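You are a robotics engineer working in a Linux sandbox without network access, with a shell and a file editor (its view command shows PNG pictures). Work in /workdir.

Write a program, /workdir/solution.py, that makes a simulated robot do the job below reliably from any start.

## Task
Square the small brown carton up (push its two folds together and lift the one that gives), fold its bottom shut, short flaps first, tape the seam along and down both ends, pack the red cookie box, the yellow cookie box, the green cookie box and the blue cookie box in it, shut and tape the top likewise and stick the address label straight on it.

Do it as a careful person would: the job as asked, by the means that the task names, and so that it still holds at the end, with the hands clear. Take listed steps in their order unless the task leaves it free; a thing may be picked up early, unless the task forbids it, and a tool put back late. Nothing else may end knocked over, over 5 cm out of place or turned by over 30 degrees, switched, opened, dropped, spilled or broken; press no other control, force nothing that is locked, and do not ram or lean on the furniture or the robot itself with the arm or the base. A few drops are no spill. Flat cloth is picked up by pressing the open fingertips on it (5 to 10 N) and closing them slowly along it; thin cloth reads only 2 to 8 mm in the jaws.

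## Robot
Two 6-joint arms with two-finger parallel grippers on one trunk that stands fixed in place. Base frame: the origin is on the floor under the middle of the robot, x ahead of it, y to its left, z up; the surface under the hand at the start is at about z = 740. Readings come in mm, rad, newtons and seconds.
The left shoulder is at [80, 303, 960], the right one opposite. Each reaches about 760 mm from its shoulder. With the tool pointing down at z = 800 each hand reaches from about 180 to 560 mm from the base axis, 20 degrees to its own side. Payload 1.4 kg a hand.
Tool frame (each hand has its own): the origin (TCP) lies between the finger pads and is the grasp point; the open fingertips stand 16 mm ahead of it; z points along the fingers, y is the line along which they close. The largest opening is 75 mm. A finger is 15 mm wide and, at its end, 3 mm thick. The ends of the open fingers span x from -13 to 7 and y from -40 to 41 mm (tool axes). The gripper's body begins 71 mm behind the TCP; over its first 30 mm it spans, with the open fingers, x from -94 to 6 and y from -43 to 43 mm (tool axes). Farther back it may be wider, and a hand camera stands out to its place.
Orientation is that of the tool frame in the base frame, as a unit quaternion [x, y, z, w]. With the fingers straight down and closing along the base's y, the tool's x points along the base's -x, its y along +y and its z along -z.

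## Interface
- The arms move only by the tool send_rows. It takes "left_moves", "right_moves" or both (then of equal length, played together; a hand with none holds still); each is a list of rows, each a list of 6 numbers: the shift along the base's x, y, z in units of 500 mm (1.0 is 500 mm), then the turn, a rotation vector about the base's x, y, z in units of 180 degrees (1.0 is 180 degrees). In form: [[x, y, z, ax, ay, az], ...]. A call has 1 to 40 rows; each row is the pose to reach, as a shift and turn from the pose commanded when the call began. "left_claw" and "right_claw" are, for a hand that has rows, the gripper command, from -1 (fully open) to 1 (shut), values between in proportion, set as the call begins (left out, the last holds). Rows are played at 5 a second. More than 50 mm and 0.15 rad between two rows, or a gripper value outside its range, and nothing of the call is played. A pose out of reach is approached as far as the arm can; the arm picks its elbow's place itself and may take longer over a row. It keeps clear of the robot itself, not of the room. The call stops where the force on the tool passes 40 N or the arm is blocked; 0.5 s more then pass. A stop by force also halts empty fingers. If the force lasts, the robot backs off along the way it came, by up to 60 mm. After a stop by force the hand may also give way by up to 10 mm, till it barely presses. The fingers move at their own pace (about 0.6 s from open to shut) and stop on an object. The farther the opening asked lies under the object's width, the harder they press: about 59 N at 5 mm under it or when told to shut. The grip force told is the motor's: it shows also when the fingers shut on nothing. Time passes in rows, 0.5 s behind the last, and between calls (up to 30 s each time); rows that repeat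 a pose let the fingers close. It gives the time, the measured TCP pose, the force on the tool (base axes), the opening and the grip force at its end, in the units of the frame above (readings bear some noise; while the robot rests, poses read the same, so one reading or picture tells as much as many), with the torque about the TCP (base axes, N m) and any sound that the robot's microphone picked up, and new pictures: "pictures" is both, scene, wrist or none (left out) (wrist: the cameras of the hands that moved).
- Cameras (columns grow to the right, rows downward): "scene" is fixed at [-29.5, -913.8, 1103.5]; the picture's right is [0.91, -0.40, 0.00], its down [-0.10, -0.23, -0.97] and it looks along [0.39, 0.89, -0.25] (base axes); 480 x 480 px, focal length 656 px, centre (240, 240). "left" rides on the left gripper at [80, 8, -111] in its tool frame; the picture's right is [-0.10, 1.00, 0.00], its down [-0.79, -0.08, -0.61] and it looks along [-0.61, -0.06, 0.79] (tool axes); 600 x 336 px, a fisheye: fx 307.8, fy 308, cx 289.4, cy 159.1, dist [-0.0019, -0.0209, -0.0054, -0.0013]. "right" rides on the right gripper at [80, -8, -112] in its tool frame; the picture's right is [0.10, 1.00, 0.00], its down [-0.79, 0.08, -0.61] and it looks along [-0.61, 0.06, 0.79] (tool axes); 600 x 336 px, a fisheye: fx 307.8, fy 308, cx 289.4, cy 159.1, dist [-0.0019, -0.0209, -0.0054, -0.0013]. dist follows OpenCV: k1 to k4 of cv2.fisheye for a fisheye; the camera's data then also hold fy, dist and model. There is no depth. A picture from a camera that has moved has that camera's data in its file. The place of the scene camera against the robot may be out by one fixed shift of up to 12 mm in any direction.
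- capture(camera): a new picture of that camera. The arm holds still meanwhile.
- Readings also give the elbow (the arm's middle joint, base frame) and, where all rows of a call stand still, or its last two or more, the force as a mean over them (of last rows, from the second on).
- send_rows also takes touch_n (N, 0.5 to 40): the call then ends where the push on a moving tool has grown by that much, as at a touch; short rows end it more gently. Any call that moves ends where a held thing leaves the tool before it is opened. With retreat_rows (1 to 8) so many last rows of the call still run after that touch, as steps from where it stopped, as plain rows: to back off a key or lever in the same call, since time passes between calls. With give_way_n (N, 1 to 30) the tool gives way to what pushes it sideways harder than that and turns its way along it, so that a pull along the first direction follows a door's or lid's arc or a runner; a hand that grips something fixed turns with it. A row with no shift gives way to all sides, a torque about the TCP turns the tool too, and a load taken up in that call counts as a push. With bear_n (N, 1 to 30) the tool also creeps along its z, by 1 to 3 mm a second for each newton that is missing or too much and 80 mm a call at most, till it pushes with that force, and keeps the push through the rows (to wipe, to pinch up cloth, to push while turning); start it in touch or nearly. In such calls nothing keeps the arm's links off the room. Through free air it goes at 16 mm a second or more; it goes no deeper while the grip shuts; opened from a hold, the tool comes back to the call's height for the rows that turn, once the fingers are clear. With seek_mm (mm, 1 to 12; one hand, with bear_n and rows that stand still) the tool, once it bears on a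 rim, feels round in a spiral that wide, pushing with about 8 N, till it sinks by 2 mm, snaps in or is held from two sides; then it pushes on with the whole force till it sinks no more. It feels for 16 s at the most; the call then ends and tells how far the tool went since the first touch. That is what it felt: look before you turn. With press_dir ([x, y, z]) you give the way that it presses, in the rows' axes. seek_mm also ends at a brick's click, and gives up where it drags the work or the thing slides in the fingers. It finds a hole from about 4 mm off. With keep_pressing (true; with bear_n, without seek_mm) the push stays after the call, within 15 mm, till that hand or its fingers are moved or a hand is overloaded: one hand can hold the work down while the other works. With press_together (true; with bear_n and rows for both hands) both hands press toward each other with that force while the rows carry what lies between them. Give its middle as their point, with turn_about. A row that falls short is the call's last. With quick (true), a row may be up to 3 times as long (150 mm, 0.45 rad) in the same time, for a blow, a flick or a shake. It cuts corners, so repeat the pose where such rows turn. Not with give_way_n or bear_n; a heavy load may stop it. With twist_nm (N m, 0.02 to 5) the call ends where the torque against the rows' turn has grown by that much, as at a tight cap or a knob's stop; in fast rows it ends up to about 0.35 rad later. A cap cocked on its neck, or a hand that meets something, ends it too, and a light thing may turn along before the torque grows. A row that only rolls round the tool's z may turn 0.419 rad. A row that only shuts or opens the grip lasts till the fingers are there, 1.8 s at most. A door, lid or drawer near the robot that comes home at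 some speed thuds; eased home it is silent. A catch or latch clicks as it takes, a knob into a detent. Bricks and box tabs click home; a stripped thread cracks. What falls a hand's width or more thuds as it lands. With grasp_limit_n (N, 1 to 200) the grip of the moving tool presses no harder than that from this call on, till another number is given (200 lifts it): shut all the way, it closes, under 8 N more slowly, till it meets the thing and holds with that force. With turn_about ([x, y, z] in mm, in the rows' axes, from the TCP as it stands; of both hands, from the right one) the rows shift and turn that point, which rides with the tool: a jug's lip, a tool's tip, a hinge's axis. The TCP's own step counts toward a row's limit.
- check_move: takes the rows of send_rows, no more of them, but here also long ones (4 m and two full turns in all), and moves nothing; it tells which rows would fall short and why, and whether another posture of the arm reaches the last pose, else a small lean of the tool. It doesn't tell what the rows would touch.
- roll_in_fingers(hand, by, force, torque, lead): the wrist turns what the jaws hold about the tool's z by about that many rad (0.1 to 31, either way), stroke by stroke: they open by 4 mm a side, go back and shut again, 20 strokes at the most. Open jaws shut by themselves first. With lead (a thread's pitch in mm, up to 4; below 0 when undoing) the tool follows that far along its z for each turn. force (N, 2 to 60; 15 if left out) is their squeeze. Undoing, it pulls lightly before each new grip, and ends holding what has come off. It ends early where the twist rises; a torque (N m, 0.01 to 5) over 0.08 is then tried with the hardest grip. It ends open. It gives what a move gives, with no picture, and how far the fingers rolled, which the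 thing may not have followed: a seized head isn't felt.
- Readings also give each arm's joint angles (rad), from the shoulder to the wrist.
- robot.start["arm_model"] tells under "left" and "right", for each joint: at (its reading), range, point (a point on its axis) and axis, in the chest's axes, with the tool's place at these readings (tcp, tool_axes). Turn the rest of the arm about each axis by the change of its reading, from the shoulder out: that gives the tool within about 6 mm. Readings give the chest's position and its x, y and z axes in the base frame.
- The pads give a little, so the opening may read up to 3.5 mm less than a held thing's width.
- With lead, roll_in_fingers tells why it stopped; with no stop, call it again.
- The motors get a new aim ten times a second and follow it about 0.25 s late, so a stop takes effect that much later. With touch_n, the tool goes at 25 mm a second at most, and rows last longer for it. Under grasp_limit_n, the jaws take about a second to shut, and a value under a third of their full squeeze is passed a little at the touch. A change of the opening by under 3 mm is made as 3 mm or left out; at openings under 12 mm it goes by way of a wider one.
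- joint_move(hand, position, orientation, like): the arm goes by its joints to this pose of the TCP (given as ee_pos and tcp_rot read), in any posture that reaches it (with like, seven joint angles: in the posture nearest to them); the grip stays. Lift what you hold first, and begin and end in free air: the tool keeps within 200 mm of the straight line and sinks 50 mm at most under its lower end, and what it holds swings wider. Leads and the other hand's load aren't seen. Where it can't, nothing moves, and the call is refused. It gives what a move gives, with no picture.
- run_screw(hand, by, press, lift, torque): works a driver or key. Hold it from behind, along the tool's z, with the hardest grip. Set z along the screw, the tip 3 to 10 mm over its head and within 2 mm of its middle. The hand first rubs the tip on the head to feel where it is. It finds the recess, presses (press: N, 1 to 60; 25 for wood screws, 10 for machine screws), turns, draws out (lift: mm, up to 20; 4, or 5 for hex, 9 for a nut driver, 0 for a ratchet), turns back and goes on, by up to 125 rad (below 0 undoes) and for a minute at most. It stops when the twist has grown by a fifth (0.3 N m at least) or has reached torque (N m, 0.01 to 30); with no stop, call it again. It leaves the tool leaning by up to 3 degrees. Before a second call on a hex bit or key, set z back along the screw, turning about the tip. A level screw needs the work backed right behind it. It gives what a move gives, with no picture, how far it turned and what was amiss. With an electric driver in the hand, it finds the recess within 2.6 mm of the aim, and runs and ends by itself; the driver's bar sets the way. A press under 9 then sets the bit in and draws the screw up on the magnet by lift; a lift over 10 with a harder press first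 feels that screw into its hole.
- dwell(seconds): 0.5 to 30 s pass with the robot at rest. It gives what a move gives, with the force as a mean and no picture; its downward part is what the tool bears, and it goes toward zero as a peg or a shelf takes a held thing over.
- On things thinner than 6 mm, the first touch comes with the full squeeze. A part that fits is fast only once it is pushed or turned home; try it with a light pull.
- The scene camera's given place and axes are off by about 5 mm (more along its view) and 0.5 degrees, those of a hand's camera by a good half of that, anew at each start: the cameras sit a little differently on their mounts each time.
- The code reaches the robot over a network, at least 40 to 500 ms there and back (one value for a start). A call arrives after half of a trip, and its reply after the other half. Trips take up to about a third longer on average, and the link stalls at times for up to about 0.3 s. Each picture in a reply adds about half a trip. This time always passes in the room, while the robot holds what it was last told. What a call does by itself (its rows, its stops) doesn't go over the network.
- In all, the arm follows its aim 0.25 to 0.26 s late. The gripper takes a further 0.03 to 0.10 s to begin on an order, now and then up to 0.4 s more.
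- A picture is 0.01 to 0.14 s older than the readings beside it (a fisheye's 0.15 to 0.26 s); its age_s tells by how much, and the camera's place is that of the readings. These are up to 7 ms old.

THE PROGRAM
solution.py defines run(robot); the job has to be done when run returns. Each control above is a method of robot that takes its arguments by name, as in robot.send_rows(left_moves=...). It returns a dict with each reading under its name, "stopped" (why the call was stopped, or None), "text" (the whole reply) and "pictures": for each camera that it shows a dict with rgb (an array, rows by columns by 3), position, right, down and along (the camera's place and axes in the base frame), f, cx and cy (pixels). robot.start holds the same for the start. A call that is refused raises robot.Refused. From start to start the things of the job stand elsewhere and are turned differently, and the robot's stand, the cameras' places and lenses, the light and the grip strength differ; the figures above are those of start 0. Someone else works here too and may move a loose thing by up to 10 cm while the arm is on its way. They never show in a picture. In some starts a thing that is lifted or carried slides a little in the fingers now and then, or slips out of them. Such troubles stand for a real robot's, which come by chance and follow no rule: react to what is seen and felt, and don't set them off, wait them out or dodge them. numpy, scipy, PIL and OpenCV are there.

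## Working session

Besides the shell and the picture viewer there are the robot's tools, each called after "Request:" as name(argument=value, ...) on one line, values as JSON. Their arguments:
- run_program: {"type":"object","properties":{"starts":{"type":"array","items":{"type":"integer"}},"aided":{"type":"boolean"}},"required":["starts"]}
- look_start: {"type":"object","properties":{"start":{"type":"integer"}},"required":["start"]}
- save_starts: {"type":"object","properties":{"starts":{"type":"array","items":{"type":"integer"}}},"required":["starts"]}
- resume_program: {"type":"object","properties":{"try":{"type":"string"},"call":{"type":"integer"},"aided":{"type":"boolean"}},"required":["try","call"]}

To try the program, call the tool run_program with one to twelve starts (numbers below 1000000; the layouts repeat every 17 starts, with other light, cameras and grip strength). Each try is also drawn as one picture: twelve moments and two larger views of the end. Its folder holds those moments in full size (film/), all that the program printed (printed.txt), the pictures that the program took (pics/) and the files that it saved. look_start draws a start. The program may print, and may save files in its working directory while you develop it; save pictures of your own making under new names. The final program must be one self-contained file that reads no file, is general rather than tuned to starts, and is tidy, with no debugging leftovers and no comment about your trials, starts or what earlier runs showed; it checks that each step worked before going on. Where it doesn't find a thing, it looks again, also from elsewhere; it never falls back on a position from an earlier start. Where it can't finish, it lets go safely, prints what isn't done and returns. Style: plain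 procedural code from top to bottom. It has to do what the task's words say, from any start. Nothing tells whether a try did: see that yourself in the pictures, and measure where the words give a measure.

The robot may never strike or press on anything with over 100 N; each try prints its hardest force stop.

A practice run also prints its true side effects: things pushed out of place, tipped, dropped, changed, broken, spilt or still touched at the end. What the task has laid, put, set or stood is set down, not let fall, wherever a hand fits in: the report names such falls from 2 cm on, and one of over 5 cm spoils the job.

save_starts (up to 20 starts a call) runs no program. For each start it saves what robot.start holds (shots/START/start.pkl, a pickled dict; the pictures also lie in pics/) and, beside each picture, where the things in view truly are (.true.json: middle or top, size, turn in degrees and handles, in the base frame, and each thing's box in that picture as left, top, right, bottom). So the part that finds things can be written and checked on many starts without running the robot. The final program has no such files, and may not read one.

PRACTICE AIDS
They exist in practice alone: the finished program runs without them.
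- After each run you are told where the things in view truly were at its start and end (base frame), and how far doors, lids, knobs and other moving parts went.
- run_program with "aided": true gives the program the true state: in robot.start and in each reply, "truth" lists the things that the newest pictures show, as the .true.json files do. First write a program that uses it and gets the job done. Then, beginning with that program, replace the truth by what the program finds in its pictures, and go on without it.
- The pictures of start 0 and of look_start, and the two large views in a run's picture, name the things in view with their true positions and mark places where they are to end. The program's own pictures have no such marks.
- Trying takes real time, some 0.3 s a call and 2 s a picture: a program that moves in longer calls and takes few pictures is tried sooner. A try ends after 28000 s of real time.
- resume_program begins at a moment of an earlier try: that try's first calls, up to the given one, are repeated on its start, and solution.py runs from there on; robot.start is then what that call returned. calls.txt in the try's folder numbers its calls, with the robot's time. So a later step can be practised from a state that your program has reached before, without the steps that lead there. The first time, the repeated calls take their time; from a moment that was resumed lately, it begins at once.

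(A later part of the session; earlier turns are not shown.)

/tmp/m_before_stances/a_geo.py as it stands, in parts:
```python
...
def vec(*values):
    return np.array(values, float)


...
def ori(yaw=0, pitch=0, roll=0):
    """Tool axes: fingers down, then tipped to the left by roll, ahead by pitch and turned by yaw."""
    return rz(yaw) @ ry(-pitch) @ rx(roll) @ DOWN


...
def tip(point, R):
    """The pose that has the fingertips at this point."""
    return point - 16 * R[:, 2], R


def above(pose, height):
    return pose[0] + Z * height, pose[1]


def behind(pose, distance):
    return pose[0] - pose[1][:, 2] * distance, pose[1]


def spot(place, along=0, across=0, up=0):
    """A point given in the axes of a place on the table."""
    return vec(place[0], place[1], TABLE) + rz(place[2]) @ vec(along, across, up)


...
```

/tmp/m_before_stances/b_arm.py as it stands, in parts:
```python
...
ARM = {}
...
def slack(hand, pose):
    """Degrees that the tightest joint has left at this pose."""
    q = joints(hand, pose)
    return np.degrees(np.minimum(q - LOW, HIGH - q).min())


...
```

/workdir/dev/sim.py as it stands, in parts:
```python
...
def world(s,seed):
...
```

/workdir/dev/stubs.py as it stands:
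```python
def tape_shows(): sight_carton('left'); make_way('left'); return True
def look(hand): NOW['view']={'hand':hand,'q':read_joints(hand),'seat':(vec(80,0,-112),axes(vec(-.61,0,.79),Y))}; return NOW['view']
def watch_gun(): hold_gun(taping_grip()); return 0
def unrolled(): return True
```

```bash
cd /workdir && cat tools/mk.py && cat dev/p.py && (time python3 dev/sim.py "[0,1,3,4,5,6,7,8,9,10,11,12,13,14,15,16]" "[1]") 2>&1 | tail -40; nproc
```

```text
# mk.py [try=090_start0 step=3] [stop=5] [probe=file] | final
import sys,glob,pickle,zlib,base64
o=dict(a.split('=') for a in sys.argv[1:] if '=' in a)
src=''.join(open(f).read() for f in sorted(glob.glob('/workdir/m/*.py')))
if 'final' in sys.argv:
    src=''.join(l for l in src.splitlines(True) if not l.rstrip().endswith('#D')).rstrip()+'\n'
else:
    res='None'
    if 'try' in o:
        b=pickle.load(open(f"/workdir/runs/{o['try']}/state.pkl",'rb'))[0]; b=b[int(o['step'])] if 'step' in o else zlib.decompress(b[-1-int(o['call'])])
        res=repr(base64.b64encode(zlib.compress(b)).decode()); print('resume',o['try'],'call',pickle.loads(b)['n'])
    src+=open('/workdir/dev/dev.py').read().replace('RESUME_DATA',res).replace('OPTIONS',repr({k:int(v) for k,v in o.items() if k in ('stop','first')}))
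    if 'probe' in o: src+=open('/workdir/dev/'+o['probe']+'.py').read()
compile(src,'solution.py','exec'); open('/workdir/solution.py','w').write(src)
def probe():
    rng = np.random.default_rng(int(PLACE['flat'][0] * 100))
    for name in COOKIES:
        try:
            style = next(cookie_grips('left', name, PLACE[name]), None)
            if style is None: continue
            make_way('right')
            pose = cookie_pose(PLACE[name], *style)
            goals = [(pose[0] + vec(0, 0, 80) + rng.normal(0, 15, 3), rotation(rng.normal(0, .5, 3)) @ pose[1]) for _ in range(60)]
            goal = next(g for g in goals if fits('left', [g], 75, (name, 'arm'), 45, 8) and abs(g[1][2, 1]) > .55)
            if not take_cookie('left', name, style, goal): continue
            grip('left', 75); drop_load('left'); PLACE[name] = vec(*aim('left')[0][:2], 0)
            sight(name); log('DROPPED', name, KINDS[name]['top'], truth(name))
            rearrange(name, lambda place, margin: packable(name, place, 4 + margin / 4))
            log('RECOVERED', name, KINDS[name]['top'], truth(name))
        except (RuntimeError, StopIteration) as e: log('LOST', name, e, truth(name))
    make_way('left')
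    CARTON.update(rim=101, folds=[90] * 4); set_carton(vec(410, -20, -87)); SOLID.pop('flat')
    for k in range(3):
        take_gun()
        roll((-130 - rng.uniform(10, 60), rng.uniform(-40, 50), rng.uniform(50, 78), 0, 0), step=25)
        p, R = aim('right'); go('right', (p + 15 * Z, ry(rng.uniform(0, 25)) @ R))
        with gun_may_slip():
            grip('right', 60); raise Slipped()
        log('GUN DROPPED', PLACE['gun'], truth('gun'))
0.1 ok n367 21s | 
1.1 ok n366 20s | 
3.1 ok n366 21s | turn_over* r gun=0; turn_over r gun=0
4.1 ok n365 21s | turn_over* r gun=0; turn_over r gun=0
5.1 FAIL 4 a pose lies out of the left arm's reach ['fold_shut', 'go'] n87 2s | REACH left [387.4 -26.2 1012.6] [45.4 52.1 21.2 96.2 109.4 46.4]
6.1 ok n367 21s | 
7.1 ok n382 23s | 
8.1 ok n387 22s | turn_over r gun=-4; turn_over r gun=-6
9.1 ok n373 21s | turn_over* r gun=0; turn_over r gun=0
10.1 ok n357 19s | peel_label r gun=-1
11.1 ok n373 19s | 
12.1 ok n352 20s | turn_over* r gun=0; turn_over r gun=0
13.1 ok n366 21s | 
14.1 ok n376 18s | peel_label* r wall=-2; peel_label r wall=-1
15.1 ok n372 18s | turn_over* r gun=0; turn_over r gun=0
16.1 ok n376 23s | turn_over r gun=-1; turn_over r gun=-3; peel_label r gun=1

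real	2m47.383s
user	5m0.530s
sys	0m7.776s
2
```

```bash
cd /workdir && cat m/h_flaps.py
```

```text
# ---------------------------------------------------------------- folding the flaps

# Where along its hinge a flap is pinched, at what slant and at what radius.
PINCHES = {LEFT: (20, 35, 54), FAR: (-95, 72, 57)}


def set_carton(place=None, **folds):
    """Note where the carton stands now and how far the named flaps are folded."""
    for k, name in enumerate(('right', 'far', 'left', 'near')):
        CARTON['folds'][k] = folds.get(name, CARTON['folds'][k])

    def shape(place):
        return standing_carton(place, CARTON['folds'], *place[3:])

    top = CARTON['rim'] + 75 * (min(CARTON['folds']) < 45)
    pattern = [('brown', z, weight, *patch) for s in (1, -1)
               for z, weight, out, width in ((8, 1, 0, 6), (top / 2, 1, 0, 6), (top - 8, 1, 0, 6), (0, -1, 18, 20), (top, -1, 18, 20))
               for patch in (((100 + out) * s, 0, width, 140), (0, (75 + out) * s, 190, width))]
    KINDS['carton'] = dict(pattern=pattern, top=top, colour='brown', shape=shape, rest=blocks(), bulk=shape,
                           spread=(10, 10, 6, 3), searches=(32, 18, 10, 7), least=.12, views=2)
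    put('carton', PLACE['carton'] if place is None else place)


def sight_carton(hand):
    return sight('carton', PLACE['carton'][2] + np.arange(-48, 49, 4), [hand])


def felt_place(hand):
    """Where the carton stands, by how far the hand that holds it has given way."""
    (p, R), (aimed_p, aimed_R) = where(hand), aim(hand)
    turn = np.degrees(rotvec(R @ aimed_R.T)[2])
    return vec(*(p + rz(turn) @ (spot(PLACE['carton']) - aimed_p))[:2], PLACE['carton'][2] + turn)


def holding(hand, side, place, fold=0):
    along, slant, radius = PINCHES[side]
    return pinch(hand, hinge_of(place, side, along), place[2] + side, fold, slant, radius)


def hold_flap(hand, side, width):
    """Pinch an upright flap."""
    pose = holding(hand, side, PLACE['carton'])
    travel(hand, above(behind(pose, 25), 35), jaw=width)
    go(hand, pose, step=15, hold=1)
    if not .4 < grip(hand, 0) < 10:
        raise RuntimeError('the fingers missed a flap')
    state('holds')  #D


def drag_carton(hand, goal):
    """Slide the carton to a place by the flap that this hand holds, leading the hand by what it lags."""
    place, (p, R) = PLACE['carton'], where(hand)
    seat = (p - spot(place)) @ rz(place[2])
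    upright = rz(-felt_place(hand)[2]) @ aim(hand)[1]

    def pose(at):
        return spot(at, *seat), rz(at[2]) @ upright

    lead = np.zeros(3)
    for _ in range(4):
        go(hand, above(pose(goal + lead), 4), step=15, turn=4, hold=2)
        set_carton(goal + lead)
        lag = goal - felt_place(hand)
        state(lag)  #D
        if length(lag * (1, 1, 3)) < 5:
            break
        lead = np.clip(lead + lag, (-25, -25, -8), (25, 25, 8))
    set_carton(goal - lag)
    go(hand, pose(goal - lag), hold=1)


def leave_flap(hand):
    grip(hand, 14)
    go(hand, above(behind(aim(hand), 55), 5), step=20)


def fold_flap(hand, side, along, yaw, pitch, roll, torque, beyond=()):
    """Push a flap flat with the pad of the outer finger while the other hand holds the carton.

    With angles beyond, the flap is bent on into the carton and let go, so that it stays down.
    """
    holder = OTHER[hand]

    def poses(fold, radius, push=0, off=0, width=75):
        place = felt_place(holder)
        point = flap_point(hinge_of(place, side, along), place[2] + side, fold, radius, 3 + off)
        steep = np.interp(fold, (90, 150), (1, .55))
        R = ori(place[2] + yaw, pitch * steep, roll * steep)
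        force = rz(place[2] + side) @ ry(8 - fold) @ X * -push / radius
        # The far flap leans out of the left one's way, and swings back while the near one passes the fingers on it.
        far = -7 if side == LEFT else np.interp(fold, (28, 46, 66, 84), (58, 49, 49, 57))
        hold = aim(holder) if side == RIGHT else holding(holder, FAR, PLACE['carton'], far)
        return {hand: pushing(hand, tip(point + np.sign(roll) * width / 2 * R[:, 1], R), (point, force)),
                holder: pushing(holder, hold, (point, force * (-1, -1, 0)), (hold[0], -2.5 * Z))}

    def felt_finger():
        place, (p, R) = felt_place(holder), where(hand)
        out, _, up = (p + R @ vec(0, -37.5 * np.sign(roll), 16) - hinge_of(place, side)) @ rz(place[2] + side)
        log('   r', np.hypot(out, up), place)  #D
        return yaw_of((up - 2.5, -out - 3)), np.hypot(out, up)

    travel(hand, above(poses(0, 48, off=22)[hand], 50), jaw=75)
    move(poses(0, 48, off=12), step=20, hold=1)
    fold, least, flat = 10, torque, 85
    for tries in range(22):
        aimed = np.interp(fold, (10, 50, 90), (50, 55, 48))
        move(poses(fold, aimed, torque), step=6, hold=1)
        felt, radius = felt_finger()
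        state((fold, round(felt), round(torque)))  #D
        torque = np.clip(torque + 4 * (fold - felt), least, 500)
        if radius < (aimed - 11.5 if side == NEAR and tries < 12 else 27):
            move(poses(fold / 2, radius), poses(0, radius, off=15), poses(0, 52, off=12), step=12, hold=1)
            fold, least = 10, min(torque, 1.25 * least)
        elif fold == 90 and felt > flat:
            break
        else:
            flat, fold = flat - 2 * (fold == 90), round(np.clip(min(felt, fold + 4) + 19, 20, 90))
    else:
        raise RuntimeError('a flap did not fold')
    if beyond:
        for width in (45, 15):
            move(poses(92, 48, 190, width=width), jaws={hand: width}, step=8, hold=1)
        move(*[poses(fold, 46, 210, width=15) for fold in beyond], step=8, hold=12)
        state('over')  #D
        move(*[poses(fold, 48, width=15) for fold in (125, 105, 85)], step=15)
        go(hand, above(aim(hand), 90))
        state('left it')  #D


def lid_pose(place, along, press, roll, width, pitch):
    """The left fingers on the two long flaps; with a roll, the one on the far flap is higher."""
    R = ori(place[2], pitch, roll)
    point = spot(place, along, -28, CARTON['rim'] + 4) + R[:, 1] * width / 2
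    return leaning('left', tip(point, R), press)


def fold_shut():
    """Fold the short flaps and then the long ones, which the left hand keeps down."""
    sight_carton('left')
    hold_flap('left', LEFT, 60)
    leave_flap('right')
    goal, beyond = ((412, -23, -90), (110, 130, 150)) if CARTON['rim'] > 150 else ((413, -21, -86), (110, 133))
    for _ in range(2):
        make_way('right')
        drag_carton('left', vec(*goal))
        if length((sight_carton('right') - goal) * (1, .5, 4)) < 12:
            break
    state('dragged')  #D
    fold_flap('right', RIGHT, -22, 90, 15, 25, 190, beyond)
    set_carton(right=75)
    hold_flap('right', FAR, 40)
    leave_flap('left')
    fold_flap('left', LEFT, 22, 90, 15, -25, 190, beyond)
    set_carton(left=75)
    place = felt_place('right')
    press = leaning('left', tip(spot(place, 0, -19, CARTON['rim'] - 2), ori(place[2] + 90, 24)), 2)
    travel('left', above(press, 60), jaw=75)
    go('left', press, step=8, hold=1)
    state('pressed')  #D
    for fold in (25, 58):
        pose = holding('right', FAR, PLACE['carton'], fold)
        go('right', pushing('right', pose, (pose[0], -2 * Z)), step=10, hold=1)
        state(fold)  #D
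    set_carton(right=88, left=88, far=58)
    go('left', above(press, 85))
    fold_flap('left', NEAR, -45, 0, 24, 35, 290)
    place = felt_place('right')
    leave_flap('right')
    state('right off')  #D
    for along, press, roll, width, pitch in ((-50, 10, 12, 70, 26), (-58, 13, 5, 62, 32), (-66, 14, 0, 56, 39)):
        go('left', lid_pose(place, along, press, roll, width, pitch), jaw=width, step=6, turn=4, hold=1)
        state(roll)  #D
    set_carton(place, right=90, far=90, left=90, near=90)
    views = look_from('right', spot(place, 30, 0, CARTON['rim']), vec(-50, -170, 190))
    if length(where('left')[0] - aim('left')[0]) > 22 or not views or not confirm('carton', views, place, .6):
        raise RuntimeError('the flaps do not lie flat')
```

```bash
cd /workdir && cat m/b_arm.py
```

```text
# ---------------------------------------------------------------- moving
# All poses are true ones: the joint offsets that the cameras find are taken out on the way to the robot.

ROBOT = {}
NOW = {}
ARM = {}
PLACE = {}
SOLID = {}
CARTON = {}
GUN = {}
ROOM = {}


class Slipped(RuntimeError):
    """A held thing has left the fingers."""


class FellShort(RuntimeError):
    """The robot has kept a hand from its pose, for want of reach or of room."""


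def ask(control, **arguments):
    reply = getattr(ROBOT['link'], control)(**arguments)
    NOW.update(reply, sounds=NOW['sounds'] + (reply.get('heard') or ''))
    return reply


def heard():
    """The sounds since they were last asked for."""
    sounds, NOW['sounds'] = NOW['sounds'], ''
    return sounds


def begin(robot):
    ROBOT['link'] = robot
    for store in (NOW, ARM, PLACE, SOLID, CARTON, GUN, ROOM):
        store.clear()
    NOW.update(robot.start, sounds='')
    for hand in HANDS:
        ARM[hand] = dict(offset=np.zeros(6), base=np.zeros(3), mount=np.zeros(6), load=np.zeros((0, 4)), holds=False)
        rest(hand)
    SOLID['table'] = [block((0, 0, 0), (0, 0, -200), (4000, 4000, 400))]
    SOLID['trunk'] = [block((0, 0, 0), (0, 0, 100), (350, 1000, 80)), block((0, 0, 0), (10, 0, 600), (100, 90, 1000))]
    # The arms keep out of what the cameras do not see: both sides of the table and the room beside the left shoulder.
    SOLID['wall'] = [block((0, 0, 0), (x, y, 500), (3000, 400, 1000)) for x, y in ((0, 800), (0, -800), (-1350, 600))]


def read_joints(hand):
    return np.delete(NOW[hand + '_joint angles'], 2)


def pose_at(hand, q):
    p, R = frames(hand, q + ARM[hand]['offset'])[-1]
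    return p + ARM[hand]['base'], R


def where(hand):
    return pose_at(hand, read_joints(hand))


def aim(hand):
    return ARM[hand]['aim'][:2]


def opening(hand):
    return NOW[hand + '_opening']


def joints(hand, pose):
    return solve(hand, pose[0] - ARM[hand]['base'], pose[1]) - ARM[hand]['offset']


def slack(hand, pose):
    """Degrees that the tightest joint has left at this pose."""
    q = joints(hand, pose)
    return np.degrees(np.minimum(q - LOW, HIGH - q).min())


def rest(hand):
    """Take the measured pose as the commanded one, as the robot does after a stop."""
    sent = vec(*NOW[hand + '_ee_pos']), Rotation.from_quat(NOW[hand + '_tcp_rot']).as_matrix(), 0
    ARM[hand].update(sent=sent, aim=where(hand) + (0,), drift=np.zeros(6))


def pushing(hand, pose, *loads):
    """The pose with the preload at which the soft joints exert these (point, force) loads."""
    links = frames(hand, joints(hand, pose) + ARM[hand]['offset'])
    torque = [sum(np.cross(at - ARM[hand]['base'] - p, force) for at, force in loads) @ R[:, k]
              for (p, R), k in zip(links, JOINT_AXES)]
    return pose[0], pose[1], torque * senses(hand) / STIFFNESS


def leaning(hand, pose, press, pull=np.zeros(3)):
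    """The pose with its fingertips pressing down and pulling."""
    return pushing(hand, pose, (behind(pose, -16)[0], pull - press * Z))


def pieces(starts, ends, step, turn):
    """Cut the moves of the hands into equally many pieces of at most step mm and turn degrees."""
    count = max(max(length(ends[h][0] - starts[h][0]) / step,
                    np.degrees(length(rotvec(ends[h][1] @ starts[h][1].T))) / turn) for h in ends)
    return [{h: between(starts[h], ends[h], s) for h in ends} for s in np.linspace(0, 1, int(count) + 2)[1:]]


def make_rows(goals, step, turn, pace=48):
    """Rows that go straight through the goals, each a {hand: pose}, and lead the joints by their friction.

    Each row gives, for each hand, the pose to send, the pose aimed at, the way the joints drift and the goal's number.
    """
    rows = [{h: ARM[h] for h in goals[0]}]
    before = {h: joints(h, aim(h)) + ARM[h]['aim'][2] for h in goals[0]}
    for number, goal in enumerate(goals):
        goal = {h: (tuple(pose) + (0,))[:3] for h, pose in goal.items()}
        for piece in pieces({h: rows[-1][h]['aim'] for h in goal}, goal, step, turn):
            raw, drift = {}, {}
            for h, pose in piece.items():
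                if slack(h, pose) < -6:
                    log('REACH', h, pose[0], np.degrees(joints(h, pose)))  #D
                    raise RuntimeError(f'a pose lies out of the {h} arm\'s reach')
                watch(h, pose)  #D
                q = joints(h, pose) + pose[2]
                drift[h] = np.clip(rows[-1][h]['drift'] + (q - before[h]) / np.radians(.2), -1, 1)
                before[h] = q
                raw[h] = frames(h, np.clip(q + FRICTION * drift[h], LOW + .01, HIGH - .01))[-1] + (0,)
            rows += [{h: dict(sent=sent[h], aim=piece[h], drift=drift[h], goal=number) for h in goal}
                     for sent in pieces({h: rows[-1][h]['sent'] for h in goal}, raw, pace, 8.3)]
    return rows[1:]


def as_moves(rows):
    return {h + '_moves': [np.r_[(row[h]['sent'][0] - p) / 500, rotvec(row[h]['sent'][1] @ R.T) / np.pi].tolist() for row in rows]
            for h in rows[0] for p, R, _ in [ARM[h]['sent']]}


def allowed(*goals):
    """Whether the robot itself would go through these goals."""
    return 'fall short' not in ask('check_move', **as_moves(make_rows(goals, 44, 8)[:40]))['text']


def move(*goals, step=35, turn=7, pace=48, hold=0, jaws=None, **options):
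    """Go straight through the goals, each a {hand: pose}; pace limits a row's length with its preload.

    Raises RuntimeError if the robot stops on the way, except where open fingers merely part from a thing,
    and where a careful move touches down too hard, which is tried once more at a creep.
    """
    for h in jaws or {}:
        ARM[h]['holds'] = False
    rows = make_rows(goals, step, turn, pace)
    rows += rows[-1:] * hold
    claws = {h + '_claw': float(1 - width / 37.5) for h, width in (jaws or {}).items()}
    for first in range(0, len(rows), 40):
        part = rows[first:first + 40]
        reply = ask('send_rows', **as_moves(part), **claws, **options)
        if reply['stopped'] or 'out of reach' in reply['text']:
            aims = {h: ARM[h]['aim'] for h in HANDS}
            for h in HANDS if reply['stopped'] else goals[0]:
                rest(h)
            stop = re.search(r'row (\d+) \((\w+) hand\): the (held thing|force)', reply['stopped'] or '')
            row, hand, cause = stop.groups() if stop else (None, None, None)
            if cause == 'held thing' and ARM[hand]['holds']:
                raise Slipped(f'a thing slipped from the {hand} hand')
            if cause == 'held thing' or cause == 'force' and step < 25 and pace > 4:
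                left_over = goals[part[:int(row)][-1][next(iter(goals[0]))]['goal']:]
                creep = dict(pace=4, jaws=jaws) if cause == 'force' else dict(pace=pace)
                return move(*[{**aims, **goal} for goal in left_over], step=step, turn=turn, hold=hold, **creep, **options)
            raise RuntimeError(f'a move was stopped ({reply["stopped"]})') if reply['stopped'] else FellShort('a move fell short')
        for h, row in part[-1].items():
            ARM[h].update(row)


def go(hand, *poses, jaw=None, **options):
    move(*[{hand: pose} for pose in poses], jaws=None if jaw is None else {hand: jaw}, **options)


def shift(hand, by, **options):
    go(hand, (aim(hand)[0] + by, aim(hand)[1]), **options)


def grip(hand, width, force=200):
    """Set the jaws where the hand stands; gives the opening that they come to."""
    if ask('send_rows', **{hand + '_moves': [[0.] * 6] * 4, hand + '_claw': float(1 - width / 37.5)}, grasp_limit_n=force)['stopped']:
        for h in HANDS:
            rest(h)
    ARM[hand]['holds'] = width == 0
    return opening(hand)


def body(hand, q, width=None):
    """Balls of the upper arm, of the forearm, and of the hand with what it holds."""
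    links = [(p + ARM[hand]['base'], R) for p, R in frames(hand, q + ARM[hand]['offset'])]
    tool = np.r_[hand_balls(opening(hand) if width is None else width), ARM[hand]['load']]
    return arm_balls(links) + (carried(links[-1], tool),)


def gaps(hand, q, width=None, ignore=()):
    """Distances of the arm from itself and from each thing that is known, for one set of joint angles or many."""
    upper, fore, tool = body(hand, q, width)
    balls = np.concatenate([fore, tool], -2)
    found = [ball_gap(tool, upper)]
    if 'arm' not in ignore:
        other = np.concatenate(body(OTHER[hand], joints(OTHER[hand], aim(OTHER[hand]))))
        found.append(ball_gap(np.concatenate([upper, balls], -2), other) - 25)
    for name in sorted(set(SOLID) - set(ignore)):
        found.append(np.min([box_distance(balls[..., :3], box) - balls[..., 3] for box in SOLID[name]], (0, -1)))
    return np.stack(found, -1)


def clearance(hand, q, width=None, ignore=()):
    return gaps(hand, q, width, ignore).min(-1)


def fits(hand, poses, width, ignore=(), room=5, spare=4):
    """Whether the arm reaches all these poses and is clear there."""
    return (all(slack(hand, pose) > spare for pose in poses)
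            and clearance(hand, np.array([joints(hand, pose) for pose in poses]), width, ignore).min() > room)


def route(hand, start, goal, width, room):
    """Joint-space corners of a way that keeps room mm clear, or less near its ends; None if there is none."""
    ends = [(pose_at(hand, q)[0], q, gaps(hand, q, width)) for q in (start, goal)]

    def free(a, b):
        way = np.linspace(a, b, 3 + int(np.abs((b - a) * (2, 2, 2, 1, 1, .6)).max() / .06))
        p = pose_at(hand, way)[0]
        need = np.min([gap - 1.5 + room / 240 * (length(p - at) + 40 * length(way - q))[:, None] for at, q, gap in ends], 0)
        return all((gaps(hand, way[k::4], width) > np.minimum(need[k::4], room)).all() for k in range(min(4, len(way))))

    if free(start, goal):
        return [goal]
    dice = np.random.default_rng(0)
    vias = [joints(hand, (p + Z * up - R[:, 2] * back, R)) for p, R in (pose_at(hand, start), pose_at(hand, goal))
            for up in (0, 40, 90, 150) for back in (0, 40, 90) if up or back]
    corners = np.array([start, goal, joints(hand, (vec(300, 300 * SIDE[hand], 1010), ori(0, 15)))])
    vias = np.r_[vias, dice.dirichlet((1, 1, .6), 300) @ corners + dice.normal(0, 1, (300, 6)) * dice.uniform(.1, .6, (300, 1))]
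    vias = np.clip(vias, LOW + .06, HIGH - .06)
    links = frames(hand, vias)
    wrist_ahead = ((links[4][0] - links[0][0]) * links[0][1][..., 0]).sum(1) > 90
    vias = vias[wrist_ahead & (clearance(hand, vias, width) > room)]
    near_start, near_goal = [], []
    for via in vias[np.argsort(length(vias - start) + length(vias - goal))][:90]:
        a, b = free(start, via), free(via, goal)
        if a and b:
            return [via, goal]
        for first, second in [(via, v) for v in near_goal[-4:] if a] + [(v, via) for v in near_start[-4:] if b]:
            if free(first, second):
                return [first, second, goal]
        near_start += [via] * a
        near_goal += [via] * b
    return None


def travel(hand, pose, jaw=None, **options):
    """Go to a pose by the joints, round all that is in the way."""
    start, goal = joints(hand, aim(hand)), joints(hand, pose)
    width = max(opening(hand), jaw or 0)
    corners = next(filter(None, (route(hand, start, goal, width, room) for room in (28, 12, 3))), None)
    if corners is None:
        log('NO WAY', hand, pose[0], why(hand, start, width), why(hand, goal, width))  #D
        raise RuntimeError(f'the {hand} arm finds no free way')
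    poses = []
    for a, b in zip([start] + corners, corners):
        p = pose_at(hand, np.linspace(a, b, 9))[0]
        count = int(max(8 * length(np.diff(p, axis=0)).max() / 40, length(b - a) / .2)) + 2
        poses += [pose_at(hand, q) for q in np.linspace(a, b, count)[1:]]
    go(hand, *[p + tuple(pose[2:]) for p in poses], jaw=jaw, **{'step': 44, 'turn': 8, **options})
    if options.get('hold') and length(where(hand)[0] - aim(hand)[0]) > 8: log('lag', hand, where(hand)[0] - aim(hand)[0])  #D


def make_way(hand, jaw=None):
    if not ARM[hand]['holds']:
        travel(hand, pose_at(hand, PARKED), jaw)
```

```bash
cd /workdir && cat dev/sim.py dev/stubs.py
```

```text
# kinematic dry run: python3 dev/sim.py LAYOUTS SEEDS [first step] ; reports planning failures and brushes with foreign things
import os; os.environ['OMP_NUM_THREADS']=os.environ['OPENBLAS_NUM_THREADS']='1'
exec(open('/workdir/dev/off.py').read())
sys.path.insert(0,'/workdir/tools'); from lay import layout
K={0:((336,10,260),(644,86,0),(442,-260,20)),1:((410,12,269),(756,-2,5),0),3:((329,1,274),(672,10,5),(358,-278,15)),4:((440,-45,259),(812,-130,5),0),5:((408,51,296),(752,158,5),0),
6:((435,70,273),(696,162,10),0),7:((276,22,265),(672,-30,5),0),8:((391,99,96),(800,-38,5),0),9:((276,77,291),(704,126,0),0),10:((264,9,274),(628,-14,10),0),13:((299,-49,267),(636,-74,0),0),
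16:((455,9,265),(840,-70,0),(485,-319,7)),11:(0,(750,0,0),0),12:((440,30,270),(790,0,5),0),14:(0,(680,0,5),(380,-250,10)),15:((420,0,178),(780,0,5),0),2:((230,250,315),(567,513,45),0)}
if os.path.exists('/workdir/dev/K.py'): exec(open('/workdir/dev/K.py').read())
OUT=[]; dice=None
def world(s,seed):
    global dice
    dice=np.random.default_rng(s*1000+seed); setup(); T=layout(s); f,l,g=K[s]
    def t(k,d=0): return (*T[k]['centre'][:2],T[k]['yaw']+d)
    P=dict(flat=f or (*spot(t('small brown carton'),75)[:2],t('small brown carton')[2]),leaflet=l,gun=g or t('red tape gun'),label=t('address label',90),**{c:t(c+' cookie box') for c in COOKIES})
    base=dice.normal(0,15,2)*(seed>0)
    for k,p in P.items(): put(k,vec(*p)+(*base,0))
    for k in P if seed else ():
        p=PLACE[k]
        def gap():
            pts=mark_points(SOLID[k],edge_marks(SOLID[k]))[0]; return min(box_distance(pts,b).min() for b in around(k) if b is not SOLID['trunk'][0])
        g0=gap()
        for _ in range(30):
            put(k,p+dice.normal(0,1,3)*((25,25,60) if k in COOKIES else (10,30,2) if k=='leaflet' else (15,15,5)))
            if gap()>=min(12,g0) and g0>0: break
        else: put(k,p)
    mark_table()
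    for h in HANDS:
        offs(h,np.radians(dice.normal(0,1,6)*(.3,.3,.4,2.8,1.6,2))*(seed>0))
        ARM[h].update(aim=home(h)+(0,),sent=home(h)+(0,))
def offs(h,o):
    q=solve(h,vec(350,300*SIDE[h],850),DOWN); ARM[h].update(offset=o,base=frames(h,q)[-1][0]-frames(h,q+o)[-1][0])
def stack(): return [f.name for f in traceback.extract_stack() if '/m/' in f.filename]
OWN=dict(draw=COOKIES+('gun',),take_cookie=COOKIES,rearrange=COOKIES,draw_cookie=COOKIES,grasp_gun=('gun',),drag_gun=('gun',),leave_gun=('gun',),take_gun=('gun',),put_gun_down=('gun',),peel_label=('label',))
class Sim:
    def check_move(self,**a): DEV['track']={}; return dict(stopped=None,text='')
    def send_rows(self,**a):
        st=stack(); r={k:v for k,v in NOW.items() if k.startswith(('left_','right_','t'))}; r.update(stopped=None,text='',heard='rip snap'); r.pop('truth',0)
        for h in HANDS:
            if h+'_moves' in a:
                p,R,_=ARM[h]['sent']; row=np.array(a[h+'_moves'][-1]); p=p+row[:3]*500; R=rotation(row[3:]*np.pi)@R
                r[h+'_ee_pos']=p; r[h+'_tcp_rot']=Rotation.from_matrix(R).as_quat()
                if h in DEV['track']: r[h+'_joint angles']=np.insert(joints(h,DEV['track'][h][-1]),2,0)
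            if h+'_claw' in a: r[h+'_opening']=max((1-a[h+'_claw'])*37.5,54 if 'take_cookie' in st else 22 if 'grasp_gun' in st else 2)
        for h,L in DEV['track'].items():
            q=np.array([joints(h,p) for p in L]); w=r[h+'_opening']; names=list(SOLID)+['arm']; free='travel' in st
            own=() if free else ('flat','carton','table')+sum((OWN.get(f,()) for f in st),())
            g={k:round(float(clearance(h,q,w,[x for x in names if x!=k]).min())) for k in SOLID if k not in own}
            g={k:v for k,v in g.items() if v<THR}; m=np.degrees(np.minimum(q-LOW,HIGH-q).min(0))
            if len(g)>4: g={'self':min(g.values())}
            if m.min()<0: g['J%d'%(m.argmin()+1)]=round(m.min())
            if g: OUT.append('%s%s %s %s'%([f for f in st if f not in('go','move','ask','travel','shift','grip')][-1],'*'*free,h[0],','.join('%s=%d'%x for x in g.items())))
        DEV['track']={}
        return r
THR=int(os.environ.get('THR',2)); VERB=os.environ.get('V')
def watch(h,pose): DEV['track'].setdefault(h,[]).append(pose)
def log(*a):
    if VERB and a[0] not in('   r','!','?') or a[0] in('NO WAY','REACH'): OUT.append(' '.join(map(fmt,a)))
def look(hand): return {'hand':hand,'q':read_joints(hand),'seat':(vec(80,0,-112),axes(vec(-.61,0,.79),Y))}
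def confirm(name,views,place,*a): put(name,place[:3]+dice.normal(0,1,3)*(2,2,.7)); return True
def find(name,kinds,views,*a): return confirm(name,views,PLACE[name])
def fit(views,colour,shape,start,*a): return vec(*start),1
def locate(views,pattern,centre,*a): return vec(*centre[:2],0),1
def share_of(*a,**k): return 1
_fold=fold_shut
def fold_shut():
    _fold(); set_carton(PLACE['carton']+(-6,0,-3.5)+dice.normal(0,1,3)*(4,3,2))
STEPS=[(n,fold_shut if f is _fold else f) for n,f in STEPS]
if os.path.exists('/workdir/dev/stubs.py'): exec(open('/workdir/dev/stubs.py').read())
def one(a):
    OUT.clear(); world(*a); ROBOT['link']=Sim(); DEV.update(dry=True,track={},n=0); t=time.time()
    for h in HANDS: NOW[h+'_joint angles']=np.insert(joints(h,aim(h)),2,0)
    try:
        for k,(_,f) in list(enumerate(STEPS))[1:int(os.environ.get('STOP',99))]: f()
        res='ok'
    except RuntimeError as e: res='FAIL %d %s %s'%(k,e,[f.name for f in traceback.extract_tb(e.__traceback__)][2:4])
    return '%d.%d %s n%d %.0fs | %s'%(*a,res,DEV['n'],time.time()-t,('\n   ' if VERB else '; ').join(dict.fromkeys(OUT)))
if __name__=='__main__':
    import multiprocessing as mp
    with mp.Pool(2) as p:
        for r in p.imap(one,[(s,k) for s in eval(sys.argv[1]) for k in eval(sys.argv[2])]): print(r if VERB else r[:330],flush=True)
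def tape_shows(): sight_carton('left'); make_way('left'); return True
def look(hand): NOW['view']={'hand':hand,'q':read_joints(hand),'seat':(vec(80,0,-112),axes(vec(-.61,0,.79),Y))}; return NOW['view']
def watch_gun(): hold_gun(taping_grip()); return 0
def unrolled(): return True
```

```bash
cd /workdir && cat > /tmp/a.py <<'E'
import sys
sys.argv=['x']
__name__='x'
exec(open('/workdir/dev/sim.py').read())
for a in ((5,1),(5,0),(6,1),(7,1)):
    world(*a); print(a,np.degrees(ARM['left']['offset']).round(1),ARM['left']['base'].round())
    for place in (vec(412,-23,-90),vec(418,-30,-92)):
      for rim in (175,):
        press=tip(spot(place,0,-19,rim-2),ori(place[2]+90,24))
        print([round(slack('left',above(press,u))) for u in (0,30,60,85)], [round(slack('left',(above(press,u)[0],ori(place[2]+90,p)))) for u,p in ((60,32),(85,32),(85,40))],[round(slack('left',above(behind(press,b),u))) for b,u in ((60,0),(60,30),(90,0))])
E
tools/o; cat m/a_geo.py
```

```text
(5, 1) [ 0.  -0.2 -0.3 -5.8 -1.9 -1.5] [-27.   4.   1.]
[23, 15, 7, -3] [20, 13, 25] [11, 2, 5]
[22, 14, 5, -14] [19, 12, 26] [11, 1, 4]
(5, 0) [-0. -0. -0. -0.  0. -0.] [0. 0. 0.]
[31, 24, 17, 9] [27, 21, 32] [20, 12, 13]
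[31, 24, 16, 8] [27, 21, 33] [19, 11, 13]
(6, 1) [-0.1 -0.1  0.8 -0.5  0.4 -0.3] [ 3. -2.  2.]
[32, 25, 17, 10] [28, 21, 32] [20, 12, 14]
[31, 24, 17, 9] [28, 22, 33] [20, 12, 14]
(7, 1) [-0.2 -0.2 -0.1 -1.3 -2.1 -0. ] [-6.  5. -1.]
[29, 22, 14, 6] [25, 18, 30] [17, 9, 11]
[28, 21, 13, 4] [25, 18, 30] [17, 8, 10]
"""Erects, tapes, fills, shuts and labels a small carton with two arms.

Lengths are in mm, forces in N, joint angles in rad and all other angles in degrees.
A pose is (position, axes), a place is (x, y, yaw) and a box is (centre, axes, half size).
"""
import re
from contextlib import contextmanager, suppress

import cv2
import numpy as np
from scipy.ndimage import map_coordinates
from scipy.optimize import least_squares
from scipy.spatial.transform import Rotation

HANDS = ('left', 'right')
OTHER = {'left': 'right', 'right': 'left'}
SIDE = {'left': 1, 'right': -1}
TABLE = 740.
X, Y, Z = np.eye(3)
DOWN = np.diag([-1., 1, -1])


# ---------------------------------------------------------------- geometry

def vec(*values):
    return np.array(values, float)


def length(v):
    return np.linalg.norm(v, axis=-1)


def unit(v):
    return v / length(v)[..., None]


def wrap(angle, period=360):
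    return (angle + period / 2) % period - period / 2


def spin(axis, radians):
    """Rotation matrices about one coordinate axis."""
    i, j = (axis + 1) % 3, (axis + 2) % 3
    R = np.zeros(np.shape(radians) + (3, 3))
    R[..., axis, axis] = 1
    R[..., i, i] = R[..., j, j] = np.cos(radians)
    R[..., j, i] = np.sin(radians)
    R[..., i, j] = -R[..., j, i]
    return R


def rx(angle):
    return spin(0, np.radians(angle))


def ry(angle):
    return spin(1, np.radians(angle))


def rz(angle):
    return spin(2, np.radians(angle))


def heading(yaw):
    return rz(yaw)[..., 0]


def yaw_of(v):
    return np.degrees(np.arctan2(v[1], v[0]))


def rotvec(R):
    return Rotation.from_matrix(R).as_rotvec()


def rotation(v):
    return Rotation.from_rotvec(v).as_matrix()


def ori(yaw=0, pitch=0, roll=0):
    """Tool axes: fingers down, then tipped to the left by roll, ahead by pitch and turned by yaw."""
    return rz(yaw) @ ry(-pitch) @ rx(roll) @ DOWN


def axes(z, x):
    z = unit(z)
    x = unit(x - z * (x @ z))
    return np.c_[x, np.cross(z, x), z]


def tip(point, R):
    """The pose that has the fingertips at this point."""
    return point - 16 * R[:, 2], R


def above(pose, height):
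    return pose[0] + Z * height, pose[1]


def behind(pose, distance):
    return pose[0] - pose[1][:, 2] * distance, pose[1]


def spot(place, along=0, across=0, up=0):
    """A point given in the axes of a place on the table."""
    return vec(place[0], place[1], TABLE) + rz(place[2]) @ vec(along, across, up)


def block(place, centre, size):
    return spot(place, *centre), rz(place[2]), vec(*size) / 2


def box_distance(points, box):
    d = np.abs((points - box[0]) @ box[1]) - box[2]
    return length(np.maximum(d, 0)) + np.minimum(d.max(-1), 0)


def between(a, b, s):
    """The pose, with its joint preload, at the fraction s of the way from a to b."""
    return a[0] + (b[0] - a[0]) * s, rotation(rotvec(b[1] @ a[1].T) * s) @ a[1], a[2] + (b[2] - a[2]) * s


# ---------------------------------------------------------------- arm model

LOW = np.radians([-148, -42, 28, -88, 2, -118])
HIGH = np.radians([173, 118, 175, 88, 178, 118])
PARKED = np.radians([10, -25, 90, 55, 90, 0])
JOINT_AXES = (2, 1, 1, 1, 2, 0)
JOINT_ZERO = np.radians([0, 0, 90, 0, 90, 0])
LINKS = np.array([(20, 0, 0), (0, 0, 264), (245, 0, 60), (74, 0, 0), (35.3, 0, 0), (131, 0, -44)])
STIFFNESS = vec(80, 80, 80, 10, 10, 10) * 1000
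FRICTION = np.radians([.25, .6, .55, .4, .45, .35])
FINGER = np.array([(16, 2.5, -7), (4, 3.5, -15), (-8, 5, -25), (-18, 9, -35), (-36, 17, -55), (-52, 25, -97),
                   (-65, 25, -97)])


def shoulder(hand):
    return vec(60, 300 * SIDE[hand], 960)


def senses(hand):
    return vec(-SIDE[hand], 1, 1, 1, SIDE[hand], -SIDE[hand])


def frames(hand, q):
    """Poses of the six links and, last, of the tool; q may hold many sets of joint angles."""
    angles = (q - JOINT_ZERO) * senses(hand)
    p, R, out = shoulder(hand), np.eye(3), []
    for k in range(6):
        R = R @ spin(JOINT_AXES[k], angles[..., k])
        out.append((p, R))
        p = p + R @ LINKS[k]
    return out + [(p, R @ ry(90))]


def solve(hand, p, R):
    """Joint angles for a tool pose; beyond its reach the arm comes out stretched, outside its limits."""
    w = p - 166.3 * R[:, 2] - 44 * R[:, 0] - shoulder(hand)
    swing = np.arctan2(w[1], w[0])
    R = spin(2, -swing) @ R
    yaw, pitch = np.arcsin(np.clip(R[1, 2], -1, 1)), np.arctan2(-R[2, 2], R[0, 2])
    r, z = np.hypot(w[0], w[1]) - 20 - 74 * np.cos(pitch), w[2] + 74 * np.sin(pitch)
    upper, fore = length(LINKS[1:3])
    elbow = np.arccos(np.clip((r * r + z * z - upper ** 2 - fore ** 2) / (2 * upper * fore), -1, 1))
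    q2 = np.arctan2(r, z) - np.arctan2(fore * np.sin(elbow), upper + fore * np.cos(elbow))
    q3 = elbow + np.arctan2(60, 245) - np.pi / 2
    rest = (spin(1, pitch) @ spin(2, yaw)).T @ R
    angles = vec(swing, q2, q3, wrap(pitch - q2 - q3, 2 * np.pi), yaw, np.arctan2(rest[2, 1], rest[1, 1]))
    return angles * senses(hand) + JOINT_ZERO


def finger_points(opening, side):
    return np.array([(x, side * (opening / 2 + y), z) for z, thick, back in FINGER for x in (back, 7) for y in (0, thick)])


def hand_balls(opening):
    """Balls (x, y, z, radius) that fill the gripper and its camera, in the tool's axes."""
    balls = [(x, side * (opening + thick) / 2, z, thick / 2) for z, thick, back in FINGER[:-1] for side in (1, -1)
             for x in np.linspace(back + thick / 2, 7 - thick / 2, 2 + int(-back / 40))]
    balls += [(x, y, -77, 13) for x in (-85, -58, -32, -5) for y in (-31, 0, 31)]
    balls += [(-44, 0, z, 31) for z in (-110, -135, -160, -185)]
    return np.array(balls + [(-84, 0, -105, 14), (15, 0, -125, 8), (50, 0, -125, 8), (90, 0, -124, 23)])


def carried(pose, balls):
    """Balls given in a pose's axes, in the base frame."""
    centres = pose[0][..., None, :] + balls[:, :3] @ np.swapaxes(pose[1], -1, -2)
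    return np.concatenate([centres, np.broadcast_to(balls[:, 3:], centres.shape[:-1] + (1,))], -1)


def arm_balls(links):
    """Balls that fill the upper arm, and those that fill the forearm and wrist."""
    upper = carried(links[1], np.array([(0, 0, z, 45) for z in (0, 55, 110, 165, 215, 264)]))
    fore = carried(links[2], np.array([(x, 0, 60, 40) for x in (50, 100, 150, 200, 245)]))
    wrist = carried(links[3], np.array([(40, 0, 40, 36), (74, 0, 60, 38)]))
    return upper, np.concatenate([fore, wrist], -2)


def ball_gap(a, b):
    gaps = length(a[..., :, None, :3] - b[..., None, :, :3]) - a[..., :, None, 3] - b[..., None, :, 3]
    return gaps.min((-1, -2))
```

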